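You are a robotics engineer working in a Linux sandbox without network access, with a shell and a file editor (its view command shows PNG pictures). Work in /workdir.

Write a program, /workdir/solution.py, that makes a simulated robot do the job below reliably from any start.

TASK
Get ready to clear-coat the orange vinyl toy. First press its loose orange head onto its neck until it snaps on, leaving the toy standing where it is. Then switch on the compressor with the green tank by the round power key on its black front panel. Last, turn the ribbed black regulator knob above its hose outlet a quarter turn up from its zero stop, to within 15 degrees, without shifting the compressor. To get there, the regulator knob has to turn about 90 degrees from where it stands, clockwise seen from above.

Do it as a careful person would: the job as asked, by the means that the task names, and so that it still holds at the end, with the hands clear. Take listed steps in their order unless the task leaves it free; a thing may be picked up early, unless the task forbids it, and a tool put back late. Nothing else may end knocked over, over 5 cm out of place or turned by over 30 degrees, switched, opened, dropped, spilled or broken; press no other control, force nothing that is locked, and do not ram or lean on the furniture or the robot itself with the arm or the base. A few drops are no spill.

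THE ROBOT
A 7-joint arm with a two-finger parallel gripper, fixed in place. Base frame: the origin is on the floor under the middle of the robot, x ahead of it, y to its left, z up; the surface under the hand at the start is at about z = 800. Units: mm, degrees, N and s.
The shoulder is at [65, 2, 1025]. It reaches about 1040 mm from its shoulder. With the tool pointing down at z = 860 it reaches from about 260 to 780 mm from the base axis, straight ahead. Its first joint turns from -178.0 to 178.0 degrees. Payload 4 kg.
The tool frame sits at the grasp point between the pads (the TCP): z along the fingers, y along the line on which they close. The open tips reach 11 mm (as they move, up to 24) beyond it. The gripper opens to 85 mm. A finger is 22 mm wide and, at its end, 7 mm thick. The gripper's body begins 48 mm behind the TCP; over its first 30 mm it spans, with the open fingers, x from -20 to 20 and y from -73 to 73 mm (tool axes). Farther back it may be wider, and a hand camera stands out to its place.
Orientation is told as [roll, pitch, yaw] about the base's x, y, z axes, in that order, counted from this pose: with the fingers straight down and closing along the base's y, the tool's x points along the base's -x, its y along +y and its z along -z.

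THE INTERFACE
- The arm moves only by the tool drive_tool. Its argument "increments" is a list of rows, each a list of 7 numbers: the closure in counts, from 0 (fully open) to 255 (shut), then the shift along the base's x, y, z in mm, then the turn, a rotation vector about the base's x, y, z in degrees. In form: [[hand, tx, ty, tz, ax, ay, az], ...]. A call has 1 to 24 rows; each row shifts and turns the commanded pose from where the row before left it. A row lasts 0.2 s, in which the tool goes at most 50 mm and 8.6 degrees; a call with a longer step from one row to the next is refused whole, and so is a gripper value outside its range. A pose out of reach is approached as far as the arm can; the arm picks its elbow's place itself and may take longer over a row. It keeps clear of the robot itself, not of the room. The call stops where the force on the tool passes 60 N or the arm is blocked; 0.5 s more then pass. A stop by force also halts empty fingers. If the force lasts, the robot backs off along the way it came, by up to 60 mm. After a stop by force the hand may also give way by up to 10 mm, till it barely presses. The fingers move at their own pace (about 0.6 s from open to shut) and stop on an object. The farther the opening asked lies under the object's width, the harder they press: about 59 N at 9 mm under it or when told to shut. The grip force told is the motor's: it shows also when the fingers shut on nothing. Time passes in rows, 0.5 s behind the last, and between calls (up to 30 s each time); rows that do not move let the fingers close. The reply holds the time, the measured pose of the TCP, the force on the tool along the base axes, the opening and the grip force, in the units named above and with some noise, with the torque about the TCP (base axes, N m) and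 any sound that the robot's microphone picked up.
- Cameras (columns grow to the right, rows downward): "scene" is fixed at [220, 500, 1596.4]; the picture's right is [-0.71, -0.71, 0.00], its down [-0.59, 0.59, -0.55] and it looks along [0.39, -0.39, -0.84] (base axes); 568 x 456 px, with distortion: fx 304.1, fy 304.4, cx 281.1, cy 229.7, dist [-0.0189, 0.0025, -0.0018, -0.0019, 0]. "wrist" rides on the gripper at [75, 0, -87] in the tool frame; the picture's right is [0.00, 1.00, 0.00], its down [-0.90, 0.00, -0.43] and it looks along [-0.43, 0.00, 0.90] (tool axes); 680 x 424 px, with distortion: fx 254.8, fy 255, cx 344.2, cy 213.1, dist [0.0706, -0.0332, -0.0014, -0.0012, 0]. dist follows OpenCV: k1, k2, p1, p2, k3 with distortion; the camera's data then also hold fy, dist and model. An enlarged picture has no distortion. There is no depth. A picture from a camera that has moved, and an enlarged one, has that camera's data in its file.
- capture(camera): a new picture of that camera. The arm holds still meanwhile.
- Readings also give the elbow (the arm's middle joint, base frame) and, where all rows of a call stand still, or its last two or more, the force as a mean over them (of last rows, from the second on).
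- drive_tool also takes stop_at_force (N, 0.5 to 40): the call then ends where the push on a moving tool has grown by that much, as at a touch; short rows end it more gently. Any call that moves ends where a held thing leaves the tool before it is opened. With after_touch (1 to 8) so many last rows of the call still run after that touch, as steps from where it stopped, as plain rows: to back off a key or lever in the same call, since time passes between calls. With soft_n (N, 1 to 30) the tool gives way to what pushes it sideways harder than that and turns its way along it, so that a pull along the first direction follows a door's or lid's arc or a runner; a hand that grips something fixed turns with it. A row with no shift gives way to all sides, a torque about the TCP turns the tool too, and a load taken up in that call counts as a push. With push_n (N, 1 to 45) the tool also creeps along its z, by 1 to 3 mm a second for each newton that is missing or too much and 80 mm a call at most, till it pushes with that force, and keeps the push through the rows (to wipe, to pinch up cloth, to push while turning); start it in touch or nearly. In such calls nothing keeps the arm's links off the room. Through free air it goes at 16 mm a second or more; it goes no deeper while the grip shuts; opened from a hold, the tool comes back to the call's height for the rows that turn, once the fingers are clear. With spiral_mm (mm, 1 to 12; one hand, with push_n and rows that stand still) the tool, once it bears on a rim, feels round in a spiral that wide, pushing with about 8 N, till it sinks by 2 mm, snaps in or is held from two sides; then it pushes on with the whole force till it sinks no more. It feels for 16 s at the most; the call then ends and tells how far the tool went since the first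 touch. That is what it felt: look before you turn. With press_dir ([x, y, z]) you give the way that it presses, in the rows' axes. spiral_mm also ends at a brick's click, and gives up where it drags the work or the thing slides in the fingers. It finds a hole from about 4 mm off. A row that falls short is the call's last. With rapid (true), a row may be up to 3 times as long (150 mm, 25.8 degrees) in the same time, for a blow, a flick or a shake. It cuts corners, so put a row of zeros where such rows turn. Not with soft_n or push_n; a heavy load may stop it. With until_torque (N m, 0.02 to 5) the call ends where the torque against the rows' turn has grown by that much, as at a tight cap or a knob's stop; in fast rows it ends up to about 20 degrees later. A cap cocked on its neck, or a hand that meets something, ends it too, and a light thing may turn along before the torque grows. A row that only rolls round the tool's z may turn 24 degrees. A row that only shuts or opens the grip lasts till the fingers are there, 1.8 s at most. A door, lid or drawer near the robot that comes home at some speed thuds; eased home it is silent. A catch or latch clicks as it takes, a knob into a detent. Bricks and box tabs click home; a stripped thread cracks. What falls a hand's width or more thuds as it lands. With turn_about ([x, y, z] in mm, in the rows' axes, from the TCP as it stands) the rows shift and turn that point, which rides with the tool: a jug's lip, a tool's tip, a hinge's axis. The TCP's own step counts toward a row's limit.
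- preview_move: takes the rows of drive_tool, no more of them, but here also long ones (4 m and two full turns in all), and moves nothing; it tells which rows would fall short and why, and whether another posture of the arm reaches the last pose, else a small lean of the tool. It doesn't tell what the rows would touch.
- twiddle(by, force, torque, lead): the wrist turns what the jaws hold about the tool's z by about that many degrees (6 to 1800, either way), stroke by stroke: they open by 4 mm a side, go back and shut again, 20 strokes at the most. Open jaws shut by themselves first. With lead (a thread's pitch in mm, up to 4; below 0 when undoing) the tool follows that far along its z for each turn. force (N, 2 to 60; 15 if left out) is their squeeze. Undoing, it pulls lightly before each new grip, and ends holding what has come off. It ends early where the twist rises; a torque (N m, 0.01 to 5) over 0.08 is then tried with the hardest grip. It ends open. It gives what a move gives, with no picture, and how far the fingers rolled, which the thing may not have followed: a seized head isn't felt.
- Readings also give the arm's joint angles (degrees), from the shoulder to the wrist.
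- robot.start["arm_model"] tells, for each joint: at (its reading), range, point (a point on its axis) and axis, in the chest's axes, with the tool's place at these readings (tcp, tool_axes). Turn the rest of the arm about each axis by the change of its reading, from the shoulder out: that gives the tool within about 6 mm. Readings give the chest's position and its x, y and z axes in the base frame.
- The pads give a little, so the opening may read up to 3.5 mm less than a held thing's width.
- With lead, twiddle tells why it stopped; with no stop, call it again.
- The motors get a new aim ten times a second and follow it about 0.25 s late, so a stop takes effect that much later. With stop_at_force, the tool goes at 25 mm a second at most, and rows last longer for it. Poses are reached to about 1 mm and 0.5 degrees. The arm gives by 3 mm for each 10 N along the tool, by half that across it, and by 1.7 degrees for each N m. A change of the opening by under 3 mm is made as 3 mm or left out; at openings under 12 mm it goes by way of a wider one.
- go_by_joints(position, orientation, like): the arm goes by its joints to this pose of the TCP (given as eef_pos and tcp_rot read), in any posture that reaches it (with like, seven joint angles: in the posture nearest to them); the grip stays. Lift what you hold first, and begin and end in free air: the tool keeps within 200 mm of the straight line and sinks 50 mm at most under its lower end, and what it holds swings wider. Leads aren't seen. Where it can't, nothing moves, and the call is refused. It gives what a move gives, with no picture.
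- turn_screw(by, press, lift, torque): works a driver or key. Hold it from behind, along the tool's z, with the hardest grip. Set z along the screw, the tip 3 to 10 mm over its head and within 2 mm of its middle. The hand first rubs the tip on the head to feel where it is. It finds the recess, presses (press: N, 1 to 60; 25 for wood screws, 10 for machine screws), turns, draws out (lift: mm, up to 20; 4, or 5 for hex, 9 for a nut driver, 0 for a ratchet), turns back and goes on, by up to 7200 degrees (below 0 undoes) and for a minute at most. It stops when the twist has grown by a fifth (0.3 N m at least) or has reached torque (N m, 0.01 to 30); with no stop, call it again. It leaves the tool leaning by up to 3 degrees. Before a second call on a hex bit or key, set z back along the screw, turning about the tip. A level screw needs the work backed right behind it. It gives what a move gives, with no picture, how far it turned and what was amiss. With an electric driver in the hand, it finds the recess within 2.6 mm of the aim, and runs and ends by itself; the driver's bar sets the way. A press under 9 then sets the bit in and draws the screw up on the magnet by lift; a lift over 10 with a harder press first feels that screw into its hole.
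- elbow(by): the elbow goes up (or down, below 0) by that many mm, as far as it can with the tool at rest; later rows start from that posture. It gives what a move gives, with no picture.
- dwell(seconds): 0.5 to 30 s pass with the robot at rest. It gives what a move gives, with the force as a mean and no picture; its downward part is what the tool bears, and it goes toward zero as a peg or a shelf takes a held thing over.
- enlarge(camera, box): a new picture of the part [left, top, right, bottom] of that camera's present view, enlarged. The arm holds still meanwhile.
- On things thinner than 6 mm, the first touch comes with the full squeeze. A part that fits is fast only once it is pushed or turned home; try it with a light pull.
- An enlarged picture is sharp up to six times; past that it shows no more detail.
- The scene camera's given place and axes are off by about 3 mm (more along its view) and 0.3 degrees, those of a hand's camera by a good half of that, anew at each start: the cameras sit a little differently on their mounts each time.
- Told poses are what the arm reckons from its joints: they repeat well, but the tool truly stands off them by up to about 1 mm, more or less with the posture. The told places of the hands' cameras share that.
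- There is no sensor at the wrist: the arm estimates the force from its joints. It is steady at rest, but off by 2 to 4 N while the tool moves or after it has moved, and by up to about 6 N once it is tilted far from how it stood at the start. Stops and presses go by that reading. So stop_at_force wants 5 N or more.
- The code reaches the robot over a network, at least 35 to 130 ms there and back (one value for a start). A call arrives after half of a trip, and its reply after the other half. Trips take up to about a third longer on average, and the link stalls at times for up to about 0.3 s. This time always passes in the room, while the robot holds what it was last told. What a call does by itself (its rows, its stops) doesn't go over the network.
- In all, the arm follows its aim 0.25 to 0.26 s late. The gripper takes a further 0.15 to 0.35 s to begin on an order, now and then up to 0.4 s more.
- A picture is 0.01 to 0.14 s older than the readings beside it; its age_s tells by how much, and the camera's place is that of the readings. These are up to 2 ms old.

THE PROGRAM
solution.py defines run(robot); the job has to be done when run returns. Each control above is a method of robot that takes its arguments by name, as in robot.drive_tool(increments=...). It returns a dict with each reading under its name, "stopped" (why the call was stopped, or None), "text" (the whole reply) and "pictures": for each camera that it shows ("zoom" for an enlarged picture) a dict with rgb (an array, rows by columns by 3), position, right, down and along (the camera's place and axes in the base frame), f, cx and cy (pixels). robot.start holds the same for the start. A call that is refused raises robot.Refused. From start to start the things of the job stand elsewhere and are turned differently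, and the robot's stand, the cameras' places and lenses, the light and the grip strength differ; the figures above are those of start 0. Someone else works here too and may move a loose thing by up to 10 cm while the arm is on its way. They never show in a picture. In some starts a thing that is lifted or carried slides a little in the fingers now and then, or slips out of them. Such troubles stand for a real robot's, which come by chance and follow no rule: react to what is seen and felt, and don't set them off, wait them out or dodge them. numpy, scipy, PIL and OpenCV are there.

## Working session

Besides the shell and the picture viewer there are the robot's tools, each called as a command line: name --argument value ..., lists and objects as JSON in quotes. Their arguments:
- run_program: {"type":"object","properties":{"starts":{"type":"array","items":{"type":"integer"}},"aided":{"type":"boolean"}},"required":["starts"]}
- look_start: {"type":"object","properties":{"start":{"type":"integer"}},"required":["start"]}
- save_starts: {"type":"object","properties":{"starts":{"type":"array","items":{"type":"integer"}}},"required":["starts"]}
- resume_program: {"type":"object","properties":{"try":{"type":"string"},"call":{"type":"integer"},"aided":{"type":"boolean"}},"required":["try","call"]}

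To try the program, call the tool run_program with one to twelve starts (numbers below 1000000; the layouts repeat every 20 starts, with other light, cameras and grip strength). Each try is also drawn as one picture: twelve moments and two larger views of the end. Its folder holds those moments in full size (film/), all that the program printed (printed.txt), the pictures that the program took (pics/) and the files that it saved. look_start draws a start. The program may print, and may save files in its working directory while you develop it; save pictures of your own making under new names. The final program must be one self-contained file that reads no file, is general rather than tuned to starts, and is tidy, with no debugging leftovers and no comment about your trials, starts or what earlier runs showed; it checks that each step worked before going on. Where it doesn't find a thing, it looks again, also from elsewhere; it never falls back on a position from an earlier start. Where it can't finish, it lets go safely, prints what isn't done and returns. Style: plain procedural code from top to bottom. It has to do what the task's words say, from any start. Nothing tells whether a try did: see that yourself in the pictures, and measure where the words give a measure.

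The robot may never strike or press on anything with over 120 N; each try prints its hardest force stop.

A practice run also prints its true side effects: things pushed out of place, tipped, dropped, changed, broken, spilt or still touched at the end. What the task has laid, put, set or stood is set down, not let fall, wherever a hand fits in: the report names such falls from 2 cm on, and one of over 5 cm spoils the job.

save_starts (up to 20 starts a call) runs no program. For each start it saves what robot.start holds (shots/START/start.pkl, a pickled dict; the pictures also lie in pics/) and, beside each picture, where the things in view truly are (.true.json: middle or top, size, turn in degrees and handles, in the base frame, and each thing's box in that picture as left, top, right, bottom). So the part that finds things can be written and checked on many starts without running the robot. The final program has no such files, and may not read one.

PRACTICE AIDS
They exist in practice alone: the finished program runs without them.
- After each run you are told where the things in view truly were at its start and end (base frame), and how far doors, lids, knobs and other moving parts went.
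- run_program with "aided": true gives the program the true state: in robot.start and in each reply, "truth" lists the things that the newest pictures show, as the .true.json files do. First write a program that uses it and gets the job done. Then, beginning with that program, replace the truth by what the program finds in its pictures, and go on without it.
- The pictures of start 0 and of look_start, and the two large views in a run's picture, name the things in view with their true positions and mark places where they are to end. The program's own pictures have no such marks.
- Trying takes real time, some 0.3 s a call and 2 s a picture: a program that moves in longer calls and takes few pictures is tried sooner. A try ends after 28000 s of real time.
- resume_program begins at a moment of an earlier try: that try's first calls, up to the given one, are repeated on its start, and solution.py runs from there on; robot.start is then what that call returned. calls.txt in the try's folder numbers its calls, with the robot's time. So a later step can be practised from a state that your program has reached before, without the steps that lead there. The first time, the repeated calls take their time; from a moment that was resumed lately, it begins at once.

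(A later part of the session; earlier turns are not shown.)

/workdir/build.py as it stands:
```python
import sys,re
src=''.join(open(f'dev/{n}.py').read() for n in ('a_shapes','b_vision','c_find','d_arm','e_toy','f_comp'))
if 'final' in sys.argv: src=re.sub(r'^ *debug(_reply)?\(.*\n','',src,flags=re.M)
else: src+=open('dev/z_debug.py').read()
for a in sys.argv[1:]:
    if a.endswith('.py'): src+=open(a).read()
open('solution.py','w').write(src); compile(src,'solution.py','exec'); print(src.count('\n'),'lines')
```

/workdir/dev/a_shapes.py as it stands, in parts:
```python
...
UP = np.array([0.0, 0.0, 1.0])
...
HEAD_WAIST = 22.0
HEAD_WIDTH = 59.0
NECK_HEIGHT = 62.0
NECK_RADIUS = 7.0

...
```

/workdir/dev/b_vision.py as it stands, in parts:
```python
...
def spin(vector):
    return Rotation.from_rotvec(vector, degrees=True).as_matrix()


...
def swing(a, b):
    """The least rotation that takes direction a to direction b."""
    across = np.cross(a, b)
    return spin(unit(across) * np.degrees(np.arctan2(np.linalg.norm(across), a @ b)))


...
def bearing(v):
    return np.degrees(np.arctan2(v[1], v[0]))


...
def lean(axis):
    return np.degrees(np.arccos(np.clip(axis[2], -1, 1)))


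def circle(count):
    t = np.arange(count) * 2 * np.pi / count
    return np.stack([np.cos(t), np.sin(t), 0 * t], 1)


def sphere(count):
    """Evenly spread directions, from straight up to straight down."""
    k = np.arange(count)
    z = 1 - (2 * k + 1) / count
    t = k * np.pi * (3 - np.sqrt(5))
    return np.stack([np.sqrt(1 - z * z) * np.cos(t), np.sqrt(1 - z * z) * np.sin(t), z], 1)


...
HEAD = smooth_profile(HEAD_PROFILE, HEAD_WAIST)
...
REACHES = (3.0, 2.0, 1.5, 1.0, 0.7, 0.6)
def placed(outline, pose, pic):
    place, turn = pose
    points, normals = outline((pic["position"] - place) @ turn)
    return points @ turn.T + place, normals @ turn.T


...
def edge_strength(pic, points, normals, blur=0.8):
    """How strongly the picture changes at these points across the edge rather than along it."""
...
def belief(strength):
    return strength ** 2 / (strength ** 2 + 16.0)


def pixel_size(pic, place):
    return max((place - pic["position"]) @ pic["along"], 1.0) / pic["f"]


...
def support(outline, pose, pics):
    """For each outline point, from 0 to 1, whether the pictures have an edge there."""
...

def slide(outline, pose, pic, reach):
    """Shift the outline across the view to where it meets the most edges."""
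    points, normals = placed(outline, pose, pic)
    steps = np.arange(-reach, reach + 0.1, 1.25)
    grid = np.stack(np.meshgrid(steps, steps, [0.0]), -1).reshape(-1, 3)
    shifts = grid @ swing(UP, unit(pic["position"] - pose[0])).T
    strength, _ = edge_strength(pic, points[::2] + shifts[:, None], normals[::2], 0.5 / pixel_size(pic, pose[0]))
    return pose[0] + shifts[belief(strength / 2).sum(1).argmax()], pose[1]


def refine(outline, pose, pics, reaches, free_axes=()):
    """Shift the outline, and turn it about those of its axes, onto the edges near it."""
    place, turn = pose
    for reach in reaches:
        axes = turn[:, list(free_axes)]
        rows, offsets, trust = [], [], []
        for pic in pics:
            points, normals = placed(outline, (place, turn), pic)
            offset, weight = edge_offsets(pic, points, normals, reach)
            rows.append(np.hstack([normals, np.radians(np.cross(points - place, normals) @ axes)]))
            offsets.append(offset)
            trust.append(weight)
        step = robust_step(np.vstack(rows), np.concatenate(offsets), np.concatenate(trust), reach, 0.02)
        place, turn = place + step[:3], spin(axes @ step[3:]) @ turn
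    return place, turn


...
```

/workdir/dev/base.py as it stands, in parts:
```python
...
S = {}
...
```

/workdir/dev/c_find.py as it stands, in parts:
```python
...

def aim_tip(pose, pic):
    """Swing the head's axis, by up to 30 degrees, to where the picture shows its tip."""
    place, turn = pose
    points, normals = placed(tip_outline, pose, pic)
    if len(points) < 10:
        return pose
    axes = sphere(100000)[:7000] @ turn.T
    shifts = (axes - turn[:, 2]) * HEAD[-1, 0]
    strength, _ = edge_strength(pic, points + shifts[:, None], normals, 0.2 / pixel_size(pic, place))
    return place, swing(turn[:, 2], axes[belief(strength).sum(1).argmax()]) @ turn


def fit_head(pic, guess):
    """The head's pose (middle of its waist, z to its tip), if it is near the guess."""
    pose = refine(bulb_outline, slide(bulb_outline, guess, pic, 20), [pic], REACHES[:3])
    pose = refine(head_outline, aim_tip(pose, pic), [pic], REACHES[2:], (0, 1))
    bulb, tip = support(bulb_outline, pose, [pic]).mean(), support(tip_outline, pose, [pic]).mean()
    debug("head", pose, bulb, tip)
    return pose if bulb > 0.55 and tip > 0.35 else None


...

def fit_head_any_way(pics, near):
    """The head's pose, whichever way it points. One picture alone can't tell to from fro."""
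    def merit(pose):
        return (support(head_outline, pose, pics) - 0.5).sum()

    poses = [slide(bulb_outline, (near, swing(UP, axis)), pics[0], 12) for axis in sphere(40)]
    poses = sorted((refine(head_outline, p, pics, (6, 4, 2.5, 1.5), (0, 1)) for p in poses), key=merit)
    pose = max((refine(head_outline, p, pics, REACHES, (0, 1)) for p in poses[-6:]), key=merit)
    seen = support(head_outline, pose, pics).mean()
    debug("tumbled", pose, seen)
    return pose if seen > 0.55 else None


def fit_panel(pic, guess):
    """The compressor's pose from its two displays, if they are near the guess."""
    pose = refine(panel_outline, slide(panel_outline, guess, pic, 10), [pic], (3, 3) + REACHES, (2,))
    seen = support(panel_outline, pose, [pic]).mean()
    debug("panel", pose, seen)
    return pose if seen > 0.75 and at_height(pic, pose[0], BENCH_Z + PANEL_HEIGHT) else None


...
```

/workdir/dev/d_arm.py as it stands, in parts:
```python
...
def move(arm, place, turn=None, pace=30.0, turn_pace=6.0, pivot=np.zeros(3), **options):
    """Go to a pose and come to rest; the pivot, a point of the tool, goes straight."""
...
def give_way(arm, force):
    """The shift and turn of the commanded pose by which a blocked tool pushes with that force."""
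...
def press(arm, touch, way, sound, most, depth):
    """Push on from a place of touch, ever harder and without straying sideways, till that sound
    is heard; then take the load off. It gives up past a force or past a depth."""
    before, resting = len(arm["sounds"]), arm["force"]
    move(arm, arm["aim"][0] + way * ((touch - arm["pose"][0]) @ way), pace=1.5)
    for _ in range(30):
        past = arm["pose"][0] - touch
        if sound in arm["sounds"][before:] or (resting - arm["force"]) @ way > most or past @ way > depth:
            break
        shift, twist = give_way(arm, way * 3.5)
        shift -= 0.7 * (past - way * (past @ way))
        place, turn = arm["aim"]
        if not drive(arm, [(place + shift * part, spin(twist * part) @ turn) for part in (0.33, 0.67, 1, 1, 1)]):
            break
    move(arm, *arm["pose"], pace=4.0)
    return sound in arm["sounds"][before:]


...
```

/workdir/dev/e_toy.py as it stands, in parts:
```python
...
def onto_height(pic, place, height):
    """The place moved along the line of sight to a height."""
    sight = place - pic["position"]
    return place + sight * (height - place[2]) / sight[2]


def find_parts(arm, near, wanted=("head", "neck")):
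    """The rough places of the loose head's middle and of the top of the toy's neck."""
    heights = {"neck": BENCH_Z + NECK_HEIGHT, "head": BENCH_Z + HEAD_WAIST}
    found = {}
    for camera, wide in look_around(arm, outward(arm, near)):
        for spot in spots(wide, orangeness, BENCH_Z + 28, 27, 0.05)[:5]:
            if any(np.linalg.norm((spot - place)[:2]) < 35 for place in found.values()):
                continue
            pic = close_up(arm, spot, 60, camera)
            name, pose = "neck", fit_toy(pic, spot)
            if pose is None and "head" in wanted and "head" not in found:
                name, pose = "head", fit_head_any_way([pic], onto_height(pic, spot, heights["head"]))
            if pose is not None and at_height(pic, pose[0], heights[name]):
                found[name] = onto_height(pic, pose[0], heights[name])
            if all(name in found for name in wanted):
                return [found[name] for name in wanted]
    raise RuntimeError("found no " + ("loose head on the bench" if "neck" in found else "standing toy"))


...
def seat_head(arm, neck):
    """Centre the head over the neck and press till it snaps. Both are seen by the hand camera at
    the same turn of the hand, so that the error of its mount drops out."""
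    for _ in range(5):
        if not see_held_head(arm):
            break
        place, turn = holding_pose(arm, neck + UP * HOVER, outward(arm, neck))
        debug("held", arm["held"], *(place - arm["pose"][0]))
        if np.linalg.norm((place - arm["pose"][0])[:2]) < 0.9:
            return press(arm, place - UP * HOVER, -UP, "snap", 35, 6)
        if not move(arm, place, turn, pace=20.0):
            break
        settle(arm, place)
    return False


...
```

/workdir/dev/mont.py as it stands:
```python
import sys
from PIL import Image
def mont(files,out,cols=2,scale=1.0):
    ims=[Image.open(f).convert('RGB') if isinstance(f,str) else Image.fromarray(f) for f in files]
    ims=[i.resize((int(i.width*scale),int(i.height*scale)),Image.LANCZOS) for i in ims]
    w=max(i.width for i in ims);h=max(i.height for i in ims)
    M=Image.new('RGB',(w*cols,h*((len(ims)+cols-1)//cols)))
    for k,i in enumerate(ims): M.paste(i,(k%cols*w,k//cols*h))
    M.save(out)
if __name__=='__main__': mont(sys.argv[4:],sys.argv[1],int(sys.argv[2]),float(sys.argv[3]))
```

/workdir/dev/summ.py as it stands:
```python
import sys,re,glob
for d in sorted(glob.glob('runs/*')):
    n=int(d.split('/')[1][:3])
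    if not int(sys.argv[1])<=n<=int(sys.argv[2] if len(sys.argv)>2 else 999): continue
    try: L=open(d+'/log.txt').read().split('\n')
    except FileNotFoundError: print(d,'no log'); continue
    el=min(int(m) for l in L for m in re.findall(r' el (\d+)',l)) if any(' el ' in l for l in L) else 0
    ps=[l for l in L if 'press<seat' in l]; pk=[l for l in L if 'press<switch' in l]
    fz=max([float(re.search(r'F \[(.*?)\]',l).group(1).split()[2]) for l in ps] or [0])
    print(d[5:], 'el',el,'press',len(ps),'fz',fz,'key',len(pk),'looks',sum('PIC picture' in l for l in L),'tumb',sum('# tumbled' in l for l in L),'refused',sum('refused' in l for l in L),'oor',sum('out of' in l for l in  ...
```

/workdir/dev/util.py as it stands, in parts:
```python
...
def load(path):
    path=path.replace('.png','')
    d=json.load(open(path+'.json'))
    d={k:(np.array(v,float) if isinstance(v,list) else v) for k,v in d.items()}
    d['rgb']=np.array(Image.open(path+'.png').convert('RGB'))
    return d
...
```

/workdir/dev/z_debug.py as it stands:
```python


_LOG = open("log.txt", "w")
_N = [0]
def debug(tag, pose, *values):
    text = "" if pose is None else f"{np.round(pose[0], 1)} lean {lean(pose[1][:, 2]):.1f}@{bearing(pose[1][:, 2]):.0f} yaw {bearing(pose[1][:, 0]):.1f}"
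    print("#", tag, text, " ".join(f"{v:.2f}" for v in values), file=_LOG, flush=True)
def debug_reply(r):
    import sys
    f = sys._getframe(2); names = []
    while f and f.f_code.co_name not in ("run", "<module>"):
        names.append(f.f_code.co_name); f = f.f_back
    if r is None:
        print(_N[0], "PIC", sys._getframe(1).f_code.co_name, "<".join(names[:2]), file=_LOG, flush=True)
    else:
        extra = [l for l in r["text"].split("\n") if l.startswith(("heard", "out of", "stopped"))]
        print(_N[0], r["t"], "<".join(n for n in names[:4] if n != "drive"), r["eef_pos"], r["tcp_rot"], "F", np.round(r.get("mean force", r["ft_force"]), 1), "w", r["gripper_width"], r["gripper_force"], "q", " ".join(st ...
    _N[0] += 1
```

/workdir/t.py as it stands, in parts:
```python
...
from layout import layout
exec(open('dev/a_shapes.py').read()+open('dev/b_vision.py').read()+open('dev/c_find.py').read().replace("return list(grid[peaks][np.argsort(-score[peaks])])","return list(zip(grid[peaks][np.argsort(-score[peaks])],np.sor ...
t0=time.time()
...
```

```bash
cd /workdir && python3 dev/summ.py 15 | cut -c1-150; cat > dev/short.py <<'E'
import sys,re
L=open(sys.argv[1]+'/log.txt').read().split('\n'); a,b=int(sys.argv[2]),int(sys.argv[3]); n=0
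for l in L:
    m=re.match(r'(\d+) ',l)
    if m: n=int(m.group(1))
    if not a<=n<=b or 'PIC close_up' in l: continue
    l=re.sub(r'<fit_head_on_toy|<look_around| yaw \S+| el \d+','',l)
    if 'q' not in sys.argv: l=re.sub(r' q( -?\d+){7}','',l)
    print(re.sub(r' +',' ',l.replace(',',''))[:200])
E
python3 dev/short.py runs/015_start108 10 72
```

```text
015_start101 el 1385 press 6 fz 10.6 key 0 looks 2 tumb 1 refused 0 oor 0 stops 0 ptr [] heard ['snap']
015_start102 el 1338 press 6 fz 11.1 key 0 looks 2 tumb 5 refused 0 oor 0 stops 0 ptr [] heard ['snap']
015_start103 el 1390 press 6 fz 14.5 key 0 looks 2 tumb 5 refused 0 oor 0 stops 0 ptr [] heard ['snap']
015_start106 el 1344 press 6 fz 14.0 key 0 looks 2 tumb 2 refused 0 oor 0 stops 0 ptr [] heard ['snap']
015_start107 el 1361 press 6 fz 12.5 key 0 looks 2 tumb 6 refused 0 oor 0 stops 0 ptr [] heard ['snap']
015_start108 el 1290 press 21 fz 15.1 key 0 looks 2 tumb 2 refused 0 oor 0 stops 0 ptr [] heard ['snap']
015_start110 el 1352 press 6 fz 12.6 key 0 looks 1 tumb 1 refused 0 oor 0 stops 0 ptr [] heard ['snap']
015_start111 el 1305 press 5 fz 11.3 key 0 looks 2 tumb 6 refused 0 oor 0 stops 0 ptr [] heard ['snap']
015_start114 el 1214 press 6 fz 14.0 key 0 looks 2 tumb 4 refused 0 oor 0 stops 0 ptr [] heard ['snap']
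015_start115 el 1383 press 7 fz 10.8 key 0 looks 2 tumb 2 refused 0 oor 0 stops 0 ptr [] heard ['snap']
015_start116 el 1257 press 6 fz 14.3 key 0 looks 3 tumb 6 refused 1 oor 0 stops 1 ptr [] heard ['snap']
015_start117 el 1243 press 6 fz 13.5 key 0 looks 2 tumb 1 refused 0 oor 0 stops 0 ptr [] heard ['snap']
# refit [541.5 132.2 821.7] lean 0.0@0 0.98
11 20.0 move<pick_up_head [540.3 131.6 824.2] [0.0 30.2 -164.7] F [2.1 1.5 0.9] w 85.1 0.1 
# refit [541.3 131.5 821.6] lean 0.0@0 0.95
13 22.3 set_grip<pick_up_head [540.2 131.6 824.2] [0.0 30.2 -164.7] F [1.6 1.3 0.9] w 57.2 44.4 
14 24.1 move<rise<carry_to_toy [540.2 131.6 905.7] [0.0 30.2 -164.7] F [0.7 0.3 0.6] w 56.8 44.9 
15 26.1 move<carry_to_toy<mount_head [620.7 61.3 904.8] [0.2 30.4 -173.7] F [ 4.3 -0.1 1.8] w 56.8 44.6 
# toy [695.6 66.5 862.2] lean 0.0@0 0.79 0.95
# head [622.3 63.2 901.8] lean 6.4@-175 0.63 0.75
# held [ 0. -1.8 3.5] lean 156.0@0 73.69 3.31 -7.37
18 28.4 move<seat_head<mount_head [694.2 63.8 898.0] [0.0 24.3 -173.9] F [ 1.5 -0.5 -0.1] w 56.8 45.2 
19 29.8 move<settle<seat_head [694.4 65.1 897.8] [0.0 24.2 -173.9] F [ 0.8 -0.6 0.7] w 56.8 44.4 
# head [695.2 66.9 893.5] lean 1.2@-153 0.60 0.62
# held [-0.8 -1.7 4.3] lean 156.9@1 0.47 -0.37 0.74
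21 32.7 move<press<seat_head [694.4 64.6 888.4] [0.0 24.2 -173.9] F [ 1.1 0.5 -0.3] w 56.8 44.6 
22 34.2 press<seat_head<mount_head [693.2 64.6 885.6] [0.3 23.7 -173.8] F [1.8 0.8 0.3] w 56.8 44.4 
23 35.8 press<seat_head<mount_head [693.1 64.5 882.6] [0.1 23.2 -173.8] F [ 1.9 -0.4 -0.7] w 56.8 45.0 
24 37.4 press<seat_head<mount_head [692.2 64.7 881.3] [0.1 23.3 -173.8] F [3.6 0.7 1.3] w 56.8 44.3 
25 38.8 move<press<seat_head [692.7 64.2 882.1] [0.1 23.2 -173.8] F [ 2.6 -0.7 -0.2] w 56.8 44.2 
26 40.2 move<rise<carry_to_toy [692.5 64.2 907.4] [0.1 23.2 -173.8] F [0.9 0. 1.8] w 56.8 44.0 
27 42.0 move<carry_to_toy<mount_head [623.1 56.5 907.0] [0.5 23.1 -173.7] F [ 1.4 0.6 -0.1] w 56.8 44.1 
# toy [695.5 66.5 861.9] lean 0.0@0 0.83 0.96
# head [624.1 58.3 903.1] lean 0.4@37 0.62 0.71
# held [-0.4 -1.7 4.1] lean 156.5@1 71.32 8.24 -9.25
30 44.4 move<seat_head<mount_head [694.6 64.4 897.6] [0.3 23.5 -173.8] F [ 1.8 -0.7 -0.3] w 56.8 44.7 
# head [695.5 66.2 893.4] lean 0.4@-173 0.58 0.61
# held [-0.7 -1.8 4.3] lean 156.9@1 0.04 0.30 0.48
32 47.2 move<press<seat_head [694.7 64.1 888.6] [0.3 23.5 -173.7] F [ 1.8 -0.9 -1.3] w 56.8 44.4 
33 48.8 press<seat_head<mount_head [692.7 63.8 885.9] [0.1 23.1 -173.8] F [ 2.1 -0.2 0.3] w 56.8 45.5 
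34 50.3 press<seat_head<mount_head [692.4 64.7 882.8] [0.1 23.1 -173.8] F [-0.3 0.1 0.4] w 56.8 44.5 
35 51.9 press<seat_head<mount_head [692.7 65.4 881.6] [0.4 22.5 -173.7] F [ 0.4 -1.6 4.9] w 56.8 44.4 
36 53.3 move<press<seat_head [693.1 64.4 882.0] [0.5 22.4 -173.7] F [ 1.1 -0.6 2.9] w 56.8 44.6 
37 54.7 move<rise<carry_to_toy [692.1 64.7 906.2] [0.4 22.4 -173.7] F [ 3.4 -0.3 2.7] w 56.8 45.2 
38 56.5 move<carry_to_toy<mount_head [623.4 56.6 906.3] [0.6 22.9 -173.7] F [2.2 1. 2.1] w 56.8 44.2 
# toy [695.5 66.6 861.7] lean 0.0@0 0.83 0.93
# head [624.2 59.3 901.8] lean 0.5@-5 0.62 0.68
# held [-0.8 -2.6 4.5] lean 156.6@2 71.31 7.33 -8.09
41 58.9 move<seat_head<mount_head [695.1 63.6 898.1] [0.7 23.4 -173.6] F [1.2 0.6 0.9] w 56.8 45.0 
42 60.3 move<settle<seat_head [695.0 63.6 898.1] [0.7 23.4 -173.6] F [0.7 0.6 1.2] w 56.8 45.0 
# head [695.7 65.4 893.9] lean 0.4@122 0.55 0.60
# held [-0.8 -1.8 4.2] lean 156.8@1 -0.19 1.13 -0.17
44 61.9 move<seat_head<mount_head [695.3 64.4 897.9] [0.0 23.1 -173.9] F [1.5 0.3 1.2] w 56.8 45.3 
45 63.3 move<settle<seat_head [695.3 64.5 898.0] [0.0 23.1 -173.9] F [1.6 0.3 1.2] w 56.8 45.0 
46 64.7 move<settle<seat_head [694.5 64.6 898.2] [0.0 23.1 -173.9] F [1.1 0.1 0.1] w 56.8 44.1 
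# head [695.3 66.5 893.5] lean 0.3@-51 0.62 0.62
# held [-0.9 -1.8 4.7] lean 156.8@1 0.16 0.14 0.17
48 67.5 move<press<seat_head [694.8 64.5 888.1] [0.0 23.1 -173.9] F [1.2 0.1 2.3] w 56.8 44.0 
49 69.1 press<seat_head<mount_head [693.1 64.8 885.0] [0.0 23.1 -173.9] F [2.1 1.5 0.4] w 56.8 44.3 
50 70.7 press<seat_head<mount_head [692.4 63.9 882.7] [0.4 22.4 -173.8] F [0.3 0.4 1. ] w 56.8 44.3 
51 72.3 press<seat_head<mount_head [692.3 65.2 879.7] [0.1 22.0 -173.9] F [ 1. -0.3 -0.4] w 56.8 43.9 
52 73.8 move<press<seat_head [692.4 65.3 880.0] [0.1 22.0 -173.9] F [ 0.9 -0.7 -0.2] w 56.8 43.7 
53 75.4 move<rise<go_over [692.6 64.8 915.1] [0.1 22.0 -173.9] F [0.7 0.7 0.4] w 56.8 44.0 
54 78.8 move<go_over<release_head [537.2 134.9 915.5] [0.0 25.1 125.6] F [0.6 1.3 1.1] w 56.8 42.8 
55 83.4 move<release_head [537.4 134.5 825.3] [0.0 25.1 125.6] F [ 0.1 0.1 -1. ] w 56.8 43.4 
56 84.8 set_grip<release_head [537.4 134.6 825.4] [0.0 25.1 125.6] F [ 0. 0.2 -0.9] w 85.1 0.0 
57 87.0 move<rise<head_on_neck [537.1 135.1 954.2] [-0.1 25.0 125.6] F [2.5 0.9 0.5] w 85.1 0.0 
# head [681.2 80.1 864. ] lean 16.3@150 0.24 0.32
59 89.0 move<rise<head_on_neck [536.9 135.5 1014.3] [0.0 25.0 125.6] F [ 0.3 0.2 -1.1] w 85.1 0.2 
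# head [679.2 80.3 872.4] lean 31.2@146 0.23 0.46
61 90.6 move<rise<go_to_lookout [537.9 134.9 1019.7] [-0.1 25.0 125.5] F [ 1. 1. -1.1] w 85.1 0.1 
62 94.6 swing_to<go_to_lookout<find_parts [433.9 67.5 1150.3] [0.2 49.8 -169.6] F [ 2.6 -0.5 0.7] w 85.1 0.1 
63 PIC picture look_around<find_parts
# toy [695.4 68.7 863.6] lean 0.0@0 0.78 0.78
# toy [531.7 140.7 856.7] lean 0.0@0 0.25 0.20
# tumbled [535.6 138.4 824. ] lean 172.5@-120 0.97
66 98.8 move<go_over<inspect_head [535.5 137.9 911.1] [0.0 30.3 -164.0] F [ 2.2 -0.1 0.6] w 85.1 0.1 
# head [536.8 137.8 822.1] lean 0.8@-109 0.96 0.76
68 100.5 move<go_over<pick_up_head [536.1 136.6 911.5] [0.0 30.3 -164.0] F [1.9 0.4 0.6] w 85.1 0.1 
# refit [536.7 137.3 820.6] lean 0.0@0 0.94
70 103.4 move<pick_up_head [535.9 136.6 868.5] [0.0 30.3 -164.0] F [1.6 2. 2.1] w 85.1 0.0 
# refit [536.6 137.5 821.8] lean 0.0@0 0.97
72 106.3 move<pick_up_head [535.7 136.1 823.8] [0.0 30.3 -163.9] F [0.3 0.1 0.1] w 85.1 0.1 
```

```bash
cd /workdir && python3 dev/short.py runs/015_start116 11 36 | cut -c1-170; d=runs/015_start108/pics; ls $d | grep png | head -12 | tr '\n' ' '; ls runs/015_start116/pics | grep png | tr '\n' ' '
```

```text
12 20.8 move<inspect_head [442.4 198.6 951.7] [-0.1 30.1 -168.7] F [-1.8 1.4 0.8] w 85.2 0.0 
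# tumbled [490.9 78.2 817.6] lean 178.2@-136 0.77
14 28.4 move<go_over<pick_up_head [489.7 76.3 922.7] [-0.7 60.0 -130.3] F [-3.9 1.7 2.1] w 85.2 0.0 
# refit [491.5 77.9 819.7] lean 178.2@-136 0.83
16 31.3 move<pick_up_head [489.8 75.3 879.6] [-0.7 60.0 -130.4] F [-3.7 2.3 2. ] w 85.2 0.1 
# refit [491.1 77.7 819.2] lean 178.2@-136 0.93
18 34.3 move<pick_up_head [489.6 75.7 834.8] [-0.7 60.0 -130.3] F [-3.5 2.4 1.8] w 85.2 0.1 
# refit [491.7 77.3 818. ] lean 178.2@-136 0.92
20 36.3 set_grip<pick_up_head [489.6 75.6 835.1] [0.2 60.1 -129.5] F [-3.6 2.6 2. ] w 58.0 47.8 
21 38.2 move<rise<go_over [489.4 75.8 969.3] [0.3 59.8 -129.3] F [-3.3 2.4 1.1] w 0.0 39.0 ['stopped in row 6: the held thing left the tool; the commanded pose is now the
22 46.2 swing_to<go_over<release_head [460.3 95.9 996.1] [0.3 -45.1 -99.0] F [ 1.4 0.2 -0.7] w 0.0 39.0 
23 48.0 move<go_over<release_head [488.9 102.6 915.7] [0.3 -45.2 -99.0] F [ 1.6 0.2 -0.2] w 0.0 39.4 
24 49.8 set_grip<release_head [489.7 103.1 916.0] [-0.3 -45.0 -98.6] F [ 1.4 0.7 -0.1] w 85.2 0.0 
25 51.5 move<rise<head_on_neck [489.6 103.1 953.9] [-0.3 -45.0 -98.6] F [ 1. -0.2 -1.2] w 85.2 0.0 
26 53.3 move<rise<head_on_neck [489.8 103.0 1013.9] [-0.3 -45.0 -98.6] F [ 1.5 1.4 -0.1] w 85.2 0.0 
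27 54.7 move<rise<go_to_lookout [489.8 103.0 1019.8] [-0.3 -45.0 -98.6] F [ 2.3 1.2 -0.7] w 85.2 0.0 
28 59.0 swing_to<go_to_lookout<find_parts [431.5 82.3 1150.0] [0.1 50.0 -167.4] F [-1.3 2.3 1.3] w 85.2 0.0 
29 PIC picture look_around<find_parts
# toy [477.4 69.1 863.2] lean 0.0@0 0.25 0.23
# tumbled [482.1 67. 825.6] lean 166.0@-130 0.98
# toy [726.5 148.2 862.6] lean 0.0@0 0.74 0.66
32 63.2 move<go_over<inspect_head [481.4 66.9 911.6] [-0.1 30.3 -171.2] F [-0.8 2.3 0.3] w 85.2 0.0 
# head [484.4 66.6 823.3] lean 0.4@-99 0.95 0.79
34 65.1 move<rise<go_over [481.3 66.9 912.5] [-0.1 30.3 -171.2] F [-1.8 1.1 0. ] w 85.2 0.1 
35 66.5 move<go_over<pick_up_head [482.5 66.3 912.5] [-0.1 30.3 -171.2] F [-0.9 1.8 0.4] w 85.2 0.0 
# refit [484.8 66.6 824.1] lean 0.0@0 0.91
000_scene.png 000_wrist.png 003_wrist.png 004_zoom.png 005_zoom.png 007_zoom.png 010_zoom.png 012_zoom.png 015_zoom.png 020_zoom.png 021_zoom.png 024_zoom.png 000_scene.png 000_wrist.png 003_wrist.png 004_zoom.png 005_zoom.png 006_scene.png 007_zoom.png 008_zoom.png 011_zoom.png 013_zoom.png 016_zoom.png 019_zoom.png 021_zoom.png 024_zoom.png 037_wrist.png 038_zoom.png 039_zoom.png 041_zoom.png 045_zoom.png 047_zoom.png 050_zoom.png 055_zoom.png 056_zoom.png 061_zoom.png 072_zoom.png 075_zoom.png 
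```

```bash
cd /workdir && d=runs/015_start108/pics; e=runs/015_start116/pics; python3 dev/mont.py /tmp/m.png 3 0.62 $d/015_zoom.png $d/021_zoom.png $d/024_zoom.png $e/011_zoom.png $e/013_zoom.png $e/024_zoom.png;  python3 dev/short.py runs/015_start116 8 10 | cut -c1-150; cat dev/util.py | head -20
```

```text
8 14.3 move<go_over<inspect_head [485.9 84.8 911.1] [-0.1 30.0 -168.7] F [-0.8 1.5 0.6] w 85.2 0.2 
# head [492.6 78.6 824.8] lean 24.6@29 0.76 0.56
# tumbled [491.3 78. 821.5] lean 155.5@-152 0.98
10 17.5 move<inspect_head [489.5 -36.6 951.9] [-0.1 30.1 -168.7] F [-1.4 1. 0.4] w 85.2 0.1 
import json, numpy as np, cv2, glob, pickle, sys
from PIL import Image
from base import *
from mont import mont
np.set_printoptions(precision=2,suppress=True,linewidth=170)
def load(path):
    path=path.replace('.png','')
    d=json.load(open(path+'.json'))
    d={k:(np.array(v,float) if isinstance(v,list) else v) for k,v in d.items()}
    d['rgb']=np.array(Image.open(path+'.png').convert('RGB'))
    return d
def ray(p,uv):
    K=np.array([[p['f'],0,p['cx']],[0,p.get('fy',p['f']),p['cy']],[0,0,1]],float)
    n=cv2.undistortPoints(np.array(uv,float).reshape(-1,1,2),K,np.array(p.get('dist',np.zeros(5)),float))[:,0]
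    d=n[:,:1]*p['right']+n[:,1:]*p['down']+p['along']
    return d/np.linalg.norm(d,axis=1,keepdims=True)
def tri(ps,uvs):
    A=np.zeros((3,3));b=np.zeros(3);Ms=[]
    for p,uv in zip(ps,uvs):
        d=ray(p,uv)[0];M=np.eye(3)-np.outer(d,d);A+=M;b+=M@p['position'];Ms.append(M)
```

View /tmp/m.png

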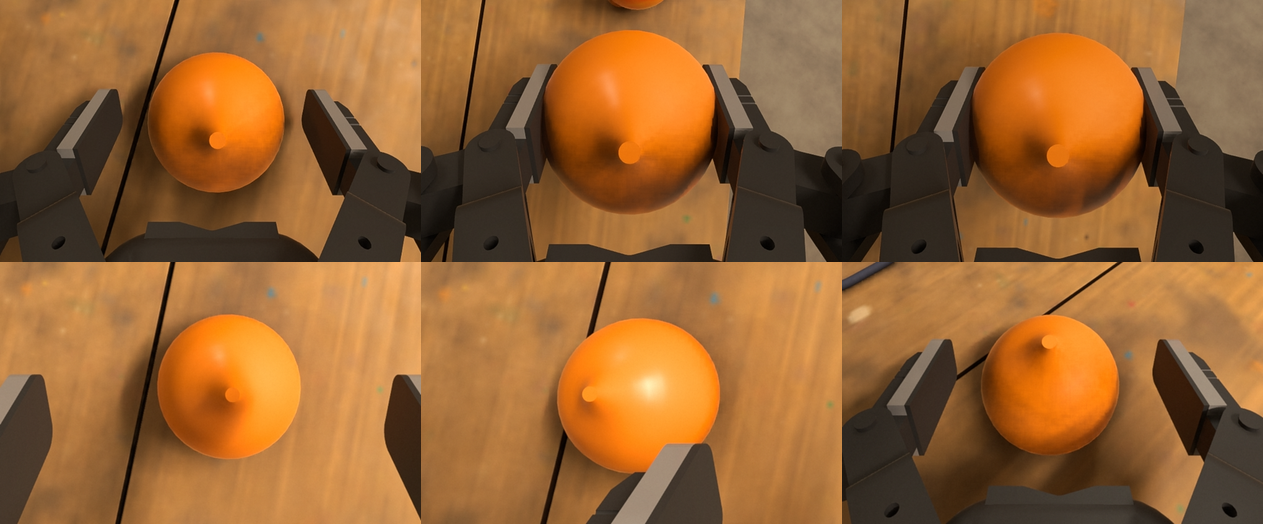

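```bash
cd /workdir && grep -n -E "^ *(5[0-3]) " runs/015_start108/calls.txt | cut -c1-120; head -3 runs/015_start108/calls.txt | cut -c1-100; grep -E "72\.3" runs/015_start108/calls.txt | cut -c1-100; python3 dev/short.py runs/015_start108 74 88 | cut -c1-130; cat > solution.py <<'E'
import numpy as np
def run(robot):
    p=robot.capture(camera="scene")["pictures"]["scene"]
    rel=np.array([694,65,865.])-p["position"]; u=p["cx"]+p["f"]*rel@p["right"]/(rel@p["along"]); v=p["cy"]+p["f"]*rel@p["down"]/(rel@p["along"])
    r=robot.enlarge(camera="scene",box=[int(u-35),int(v-28),int(u+35),int(v+28)])
    r=robot.capture(camera="wrist")
    T=r["truth"]; T=T if isinstance(T,list) else sum([x for x in T.values() if isinstance(x,list)],[])
    print([{k:v for k,v in t.items() if k!='box'} for t in T if 'toy' in str(t)])
    robot.drive_tool(increments=[[255,0,0,20,0,0,0]]*3)
E
```

```text
50:50 70.7 s drive_tool
51:51 72.3 s drive_tool
52:52 73.8 s drive_tool
53:53 75.4 s drive_tool
1 8.1 s go_by_joints
2 8.2 s capture
3 8.3 s enlarge
51 72.3 s drive_tool
74 108.7 set_grip<pick_up_head [535.6 136.5 823.9] [-0.2 30.1 -164.0] F [ 0.1 -0.6 -0.4] w 57.2 45.2 
75 110.5 move<rise<carry_to_toy [535.4 136.4 904.1] [-0.2 30.1 -164.0] F [0.8 0.3 0.6] w 57.2 44.7 
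76 112.5 move<carry_to_toy<mount_head [623.9 60.0 903.6] [-0.1 30.2 -174.0] F [1.3 1.5 1.4] w 57.2 44.9 
# toy [695.5 66.8 862.2] lean 0.0@0 0.81 0.94
# head [624.6 61.7 901.5] lean 0.6@-137 0.87 0.82
# held [-0.3 -1.6 2.3] lean 150.3@1 70.94 5.14 -7.32
79 114.9 move<seat_head<mount_head [694.9 64.8 896.4] [0.4 30.0 -173.7] F [ 2. -0.3 0.2] w 57.2 44.7 
# head [695.6 66.3 894.1] lean 0.2@174 0.89 0.85
# held [-0.4 -1.4 2.5] lean 150.2@1 -0.13 0.54 0.09
81 117.7 move<press<seat_head [695.3 64.2 887.1] [0.4 30.1 -173.8] F [ 0.9 -1.7 0.2] w 57.2 45.1 
82 119.3 press<seat_head<mount_head [694.0 64.1 887.0] [0.2 30.0 -173.9] F [ 2.4 -1.4 3.2] w 57.2 44.8 
83 120.9 press<seat_head<mount_head [693.7 64.3 886.9] [0.2 29.6 -174.1] F [ 3.4 -1.8 8.5] w 57.2 44.8 
84 122.5 press<seat_head<mount_head [693.3 64.8 886.8] [0.5 29.4 -174.1] F [ 3.7 -2. 11.6] w 57.2 44.8 
85 124.1 press<seat_head<mount_head [693.5 64.6 885.9] [0.2 29.6 -174.0] F [ 4.4 -1.9 15.1] w 57.2 44.7 ['heard: snap']
86 126.1 move<press<seat_head [693.1 63.5 886.0] [0.2 29.6 -174.1] F [ 1.2 -0.7 2. ] w 57.2 44.2 
87 127.5 set_grip<release_head [693.1 63.6 886.0] [0.2 29.6 -174.1] F [ 1.2 -0.7 1.1] w 85.1 0.0 
88 129.3 move<rise<head_on_neck [693.1 63.9 954.6] [0.2 29.6 -174.1] F [ 1.1 -0.3 0.8] w 85.1 0.1 
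```

resume_program --try "runs/015_start108" --call 51 --aided true

```text
start 108: the program ran to its end; ended at 74 s after 4 calls; force stops 0; side effects: toy orange/cap is still touched; picture: runs/016_start108/film.png
truly, at the start (base frame, mm): orange vinyl toy middle [694.0, 65.0, 831.0], turned -74.0 degrees; compressor power key middle [419.0, 586.0, 965.0], slid to -0.0 (shut 0.0, open 2.0); regulator knob middle [550.0, 591.0, 984.0], turned to 0.0 degrees (shut 0.0, open 280.0); spray trigger middle [500.0, 425.0, 897.0], slid to -0.0 (shut 0.0, open 3.0); whole airbrush middle [500.0, 414.0, 877.0], turned 0.0 degrees; orange toy head middle [540.0, 130.0, 828.0], turned 0.0 degrees
truly, at the end (base frame, mm): orange vinyl toy middle [694.0, 65.0, 831.0], turned -74.0 degrees; regulator knob middle [550.0, 591.0, 984.0], turned to 0.0 degrees (shut 0.0, open 280.0); orange toy head middle [693.0, 65.0, 954.0], turned -9.0 degrees; air hose middle [502.0, 395.0, 813.0]; whole airbrush middle [500.0, 414.0, 877.0], turned 0.0 degrees; airbrush stand middle [490.0, 425.0, 846.0], turned 0.0 degrees; needle case middle [905.0, 434.0, 808.0], turned 159.0 degrees
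truly, parts that move: compressor power key slides from 0 (shut) to 2 (open) mm: -0 at the start, -0 to -0 on the way, -0 at the end; regulator knob turns from 0 (shut) to 280 (open) degrees: 0 at the start, 0 to 0 on the way, 0 at the end; spray trigger slides from 0 (shut) to 3 (open) mm: -0 at the start, -0 to -0 on the way, -0 at the end; drain lever turns from 0 (shut) to 90 (open) degrees: -0 at the start, -0 to -0 on the way, -0 at the end
[{'name': 'orange vinyl toy', 'centre': [694.0, 65.0, 831.0], 'size': [77.0, 49.0, 62.0], 'yaw': -74.0, 'tilt': 0, 'foot_top_z': [800.0, 862.0]}, {'name': 'orange toy head', 'centre': [693.0, 65.0, 894.0], 'size': [59.0, 59.0, 56.0], 'yaw': -9.0, 'tilt': 6, 'foot_top_z': [863.0, 926.0]}]
```

```bash
cd /workdir && python3 - <<'E'
p='dev/b_vision.py'; s=open(p).read()
s=s.replace('''def slide(outline, pose, pic, reach):
    """Shift the outline across the view to where it meets the most edges."""''','''def slide(outline, pose, pic, reach, depth=0):
    """Shift the outline across the view, and along it by up to depth, to where it meets the most edges."""''')
s=s.replace("np.meshgrid(steps, steps, [0.0])","np.meshgrid(steps, steps, np.arange(-depth, depth + 1, 4.0))")
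open(p,'w').write(s)
p='dev/a_shapes.py'; s=open(p).read()
s=s.replace("HEAD_WIDTH = 59.0\n","HEAD_WIDTH = 59.0\nFALLEN_LEAN = 129.0\n")
open(p,'w').write(s)
p='dev/c_find.py'; s=open(p).read()
a=s.index('def aim_tip'); b=s.index('def fit_head(')
s=s[:a]+'''def aim_tip(pose, pic):
    """Swing the head's axis, by up to 30 degrees, to where the picture shows the sharp edge of its tip."""
    place, turn = pose
    points, normals = placed(tip_outline, pose, pic)
    if len(points) < 10:
        return pose
    axes = sphere(100000)[:7000] @ turn.T
    points = points + (axes - turn[:, 2])[:, None] * HEAD[-1, 0]
    blur = 0.2 / pixel_size(pic, place)
    edge, _ = edge_strength(pic, points, normals, blur)
    _, shading = edge_strength(pic, points - normals, normals, blur)
    merit = belief(np.maximum(edge - shading, 0) / 2).mean(1) - np.linspace(0, 0.1, len(axes))
    return place, swing(turn[:, 2], axes[merit.argmax()]) @ turn


'''+s[b:]
s=s.replace("slide(bulb_outline, guess, pic, 20), [pic], REACHES[:3])","slide(bulb_outline, guess, pic, 20, 20), [pic], REACHES[:3])")
a=s.index('def fit_head_any_way'); b=s.index('def fit_panel(')
s=s[:a]+'''def fit_resting_head(pics, near):
    """The pose of a head that stands upright or lies fallen over; one picture can't always tell which."""
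    def merit(pose):
        return (support(head_outline, pose, pics) - 0.35).sum()

    axes = [UP] + [spin(across * FALLEN_LEAN) @ UP for across in circle(12)]
    poses = [slide(bulb_outline, (near, swing(UP, axis)), pics[0], 20) for axis in axes]
    poses = [refine(head_outline, pose, pics, (5, 4) + REACHES, [UP]) for pose in poses]
    pose = max(poses, key=merit)
    seen = support(bulb_outline, pose, pics).mean()
    debug("tumbled", pose, seen, merit(poses[0]), max(map(merit, poses[1:])))
    return pose if seen > 0.55 else None


'''+s[b:]
s=s.replace("[pic], REACHES[2:], (0, 1))","[pic], REACHES[2:], guess[1].T[:2])").replace("(3, 3) + REACHES, (2,))","(3, 3) + REACHES, [UP])")
open(p,'w').write(s)
p='dev/b_vision.py'; s=open(p).read()
s=s.replace('''def refine(outline, pose, pics, reaches, free_axes=()):
    """Shift the outline, and turn it about those of its axes, onto the edges near it."""
    place, turn = pose
    for reach in reaches:
        axes = turn[:, list(free_axes)]
''','''def refine(outline, pose, pics, reaches, about=()):
    """Shift the outline, and turn it about those axes, onto the edges near it."""
    place, turn = pose
    axes = np.reshape(about, (-1, 3)).T
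    for reach in reaches:
''')
open(p,'w').write(s)
p='dev/e_toy.py'; s=open(p).read()
s=s.replace('fit_head_any_way','fit_resting_head')
open(p,'w').write(s)
E
python3 build.py
cat > dev/t_head.py <<'E'
import sys,re,glob,time,os
sys.path[:0]=['/workdir','/workdir/dev']; os.chdir('/tmp')
from util import load
import solution as S, numpy as np
from multiprocessing import Pool
S.debug=lambda *a: last.append(a); last=[]
def one(job):
    d,n,who,pos=job
    pic=load(f'{d}/pics/{n+1:03d}_zoom'); rng=np.random.default_rng(n)
    t=time.time(); last.clear(); h=S.fit_head(pic,(pos+rng.uniform(-6,6,3),np.eye(3))); t=time.time()-t
    _,p,b,tp=last[-1]
    return d[-12:],n,who,p[0].round(1),round(S.lean(p[1][:,2]),1),round(b,2),round(tp,2),round(t,2)
jobs=[]
for d in sorted(glob.glob('/workdir/runs/01[345]_*')):
    L=open(d+'/log.txt').read().split('\n')
    for a,b in zip(L,L[1:]):
        if 'PIC close_up' in a and re.match('# (head|refit)',b) and 'find_parts' not in a:
            jobs.append((d,int(a.split()[0]),a.split()[3][:14],np.array(re.search(r'\[(.*?)\]',b).group(1).split(),float)))
R=Pool(4).map(one,jobs)
print(len(R),'median lean',np.median([r[4] for r in R]),'bulb',np.percentile([r[5] for r in R],[5,50]),'tip',np.percentile([r[6] for r in R],[5,50]),'t',np.mean([r[7] for r in R]))
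for r in R:
    if r[4]>2 or r[5]<0.75 or r[6]<0.55: print(*r)
E
OMP_NUM_THREADS=1 python3 dev/t_head.py
```

```text
1101 linesmultiprocessing.pool.RemoteTraceback: 
"""
Traceback (most recent call last):
  File "/workdir/dev/t_head.py", line 9, in one
    pic=load(f'{d}/pics/{n+1:03d}_zoom'); rng=np.random.default_rng(n)
  File "/workdir/dev/util.py", line 8, in load
    d=json.load(open(path+'.json'))
                ~~~~^^^^^^^^^^^^^^
FileNotFoundError: [Errno 2] No such file or directory: '/workdir/runs/014_start104/pics/034_zoom.json'
"""

The above exception was the direct cause of the following exception:

Traceback (most recent call last):
  File "/workdir/dev/t_head.py", line 19, in <module>
    R=Pool(4).map(one,jobs)
FileNotFoundError: [Errno 2] No such file or directory: '/workdir/runs/014_start104/pics/034_zoom.json'
```

```bash
cd /workdir && python3 - <<'E'
p='dev/t_head.py'; s=open(p).read()
s=s.replace("pic=load(f'{d}/pics/{n+1:03d}_zoom')","pic=load(picfile(d,n))").replace("from util import load","from util import load,picfile")
open(p,'w').write(s)
open('dev/util.py','a').write('''
def picfile(d,n):
    ns=[int(l.split()[0]) for l in open(d+'/log.txt') if ' PIC ' in l]
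    return [f for f in sorted(glob.glob(d+'/pics/*.png')) if '/000_' not in f][ns.index(n)]
''')
E
OMP_NUM_THREADS=1 python3 dev/t_head.py
```

```text
144 median lean 0.4 bulb [0.82 0.92] tip [0.63 0.78] t 0.6433333333333333
014_start117 10 resting_head<p [488.5 131.2 820.9] 2.6 0.87 0.71 0.74
015_start101 7 inspect_head<f [488.3 129.2 822.6] 0.4 0.97 0.54 0.68
015_start102 22 see_held_head< [604.   62.3 902.1] 2.5 0.83 0.76 0.7
015_start108 20 see_held_head< [695.4  66.6 900.8] 4.2 0.93 0.82 0.66
015_start108 29 see_held_head< [624.3  58.2 909.8] 5.4 0.9 0.77 0.69
015_start108 31 see_held_head< [695.7  66.  900.9] 4.9 0.91 0.82 0.71
015_start108 40 see_held_head< [624.5  59.  908.8] 5.5 0.91 0.81 0.74
015_start108 43 see_held_head< [695.9  65.3 901.1] 5.1 0.91 0.79 0.68
015_start108 47 see_held_head< [695.6  66.1 900.9] 5.4 0.93 0.84 0.71
015_start108 58 head_on_neck<f [693.6  73.5 841.8] 2.7 0.36 0.38 0.66
015_start108 60 head_on_neck<f [693.   73.5 844.7] 10.6 0.26 0.4 0.65
015_start110 29 head_on_neck<f [702.4 166.3 885.6] 0.7 0.92 0.54 0.68
```

```bash
cd /workdir && python3 - <<'E'
p='dev/d_arm.py'; s=open(p).read()
s=s.replace('''    for _ in range(30):
        past =''','''    free = True
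    for _ in range(30):
        past =''')
s=s.replace('''        shift, twist = give_way(arm, way * 3.5)
''','''        shift, twist = (way * 1.5, np.zeros(3)) if free else give_way(arm, way * 3.5)
''')
s=s.replace('''1, 1, 1)]):
            break
    move(arm, *arm["pose"]''','''1, 1, 1)]):
            break
        free = (arm["pose"][0] - touch - past) @ way > 0.6 * shift @ way
    move(arm, *arm["pose"]''')
open(p,'w').write(s)
p='dev/e_toy.py'; s=open(p).read()
s=s.replace('"snap", 35, 6)','"snap", 35, 9)')
open(p,'w').write(s)
E
python3 build.py
cat > dev/t_rest.py <<'E'
import sys,re,glob,time,os,pickle
sys.path[:0]=['/workdir','/workdir/dev']; os.chdir('/tmp')
from util import load,picfile
import solution as S, numpy as np
from multiprocessing import Pool
last=[]; S.debug=lambda *a: last.append(a)
def show():
    _,p,*v=last[-1]; return f"{p[0].round(1)} lean {S.lean(p[1][:,2]):.0f}@{S.bearing(p[1][:,2]):.0f} {np.round(v,2)}"
d='/workdir/runs/015_start116'
P=[load(picfile(d,n)) for n in (9,11,13)]; S.fit_resting_head(P,np.array([488,82,822.])); print(show())
V=[v[1] for v in pickle.load(open('/workdir/runs/011_start20/views.pkl','rb')) if v[0]=='lying']
for pics in (V,V[:1],V[1:2],V[2:]):
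    t=time.time(); S.fit_resting_head(pics,np.array([607,125,822.])); print(show(),round(time.time()-t,1), end=' | '); S.fit_head(pics[0],(np.array([607,125,822.]),np.eye(3))); print(show())
def one(job):
    d,n,b=job; pic=load(picfile(d,n)); pos=np.array(re.search(r'\[(.*?)\]',b).group(1).split(),float)
    c=S.onto_height(pic,pic['position']+pic['along']+pic['right']*(pic['rgb'].shape[1]/2-pic['cx'])/pic['f']+pic['down']*(pic['rgb'].shape[0]/2-pic['cy'])/pic['f'],822)
    if np.linalg.norm(c-pos)>20: c=S.onto_height(pic,pos,822)
    S.fit_resting_head([pic],c); return f"{b.split()[-1]}>{last[-1][2]:.2f}/{last[-1][1][0][2]:.0f}"
jobs=[]
for d in sorted(glob.glob('/workdir/runs/015_*')):
    L=open(d+'/log.txt').read().split('\n')
    for a,b in zip(L,L[2:]):
        if 'PIC close_up find_parts' in a and b.startswith('# tumbled'): jobs.append((d,int(a.split()[0]),b))
print(*sorted(Pool(4).map(one,jobs)))
E
OMP_NUM_THREADS=1 python3 dev/t_rest.py
```

```text
1103 lines
[491.   78.1 822.5] lean 0@0 [  0.84 171.66  42.32]
[606.8 126.6 825.5] lean 129@178 [  0.55 -26.28  58.01] 0.8 | [610.7 129.7 797.3] lean 14@80 [0.44 0.28]
[606.9 126.5 825.4] lean 129@178 [ 0.95 -2.08 63.55] 0.4 | [610.7 129.7 797.3] lean 14@80 [0.44 0.28]
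[606. 127. 825.] lean 129@178 [ 0.95  1.95 66.94] 0.4 | [611.6 125.8 798.7] lean 21@85 [0.3  0.42]
[607.8 126.3 825.8] lean 129@179 [ 0.96  5.26 58.9 ] 0.4 | [611.4 128.5 812.3] lean 10@92 [0.36 0.31]
0.11>0.12/816 0.14>0.27/812 0.17>0.17/821 0.18>0.16/812 0.18>0.24/831 0.19>0.29/813 0.20>0.21/838 0.20>0.34/840 0.21>0.29/802 0.21>0.30/825 0.22>0.26/813 0.23>0.24/842 0.23>0.25/811 0.24>0.29/811 0.25>0.23/828 0.25>0.28/834 0.25>0.30/840 0.28>0.26/815 0.30>0.33/840 0.31>0.24/819 0.33>0.37/817 0.36>0.29/828 0.37>0.55/813 0.38>0.34/820 0.45>0.52/835 0.60>0.60/806 0.75>0.81/816 0.80>0.77/817 0.83>0.84/811 0.90>0.95/801 0.91>0.77/831 0.94>0.85/822 0.94>0.90/802 0.95>0.89/813 0.95>0.94/825 0.95>0.95/820 0.97>0.86/827 0.98>0.89/829 0.98>0.90/822
```

```bash
cd /workdir && cat >> dev/t_rest.py <<'E'
from mont import mont
R=Pool(4).map(one,jobs); sel=[(j,r) for j,r in zip(jobs,R) if 0.335<float(r.split('>')[1][:4])<0.8]
print([(j[0][-3:],j[1],r) for j,r in sel]); mont([picfile(j[0],j[1]) for j,r in sel],'/tmp/m.png',4,0.42)
E
OMP_NUM_THREADS=1 python3 dev/t_rest.py | tail -1
```

```text
[('102', 5, '0.38>0.34/820'), ('103', 5, '0.20>0.34/840'), ('106', 4, '0.37>0.55/813'), ('106', 6, '0.80>0.77/817'), ('107', 3, '0.45>0.52/835'), ('108', 4, '0.60>0.60/806'), ('114', 8, '0.91>0.77/831'), ('116', 3, '0.33>0.37/817')]
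```

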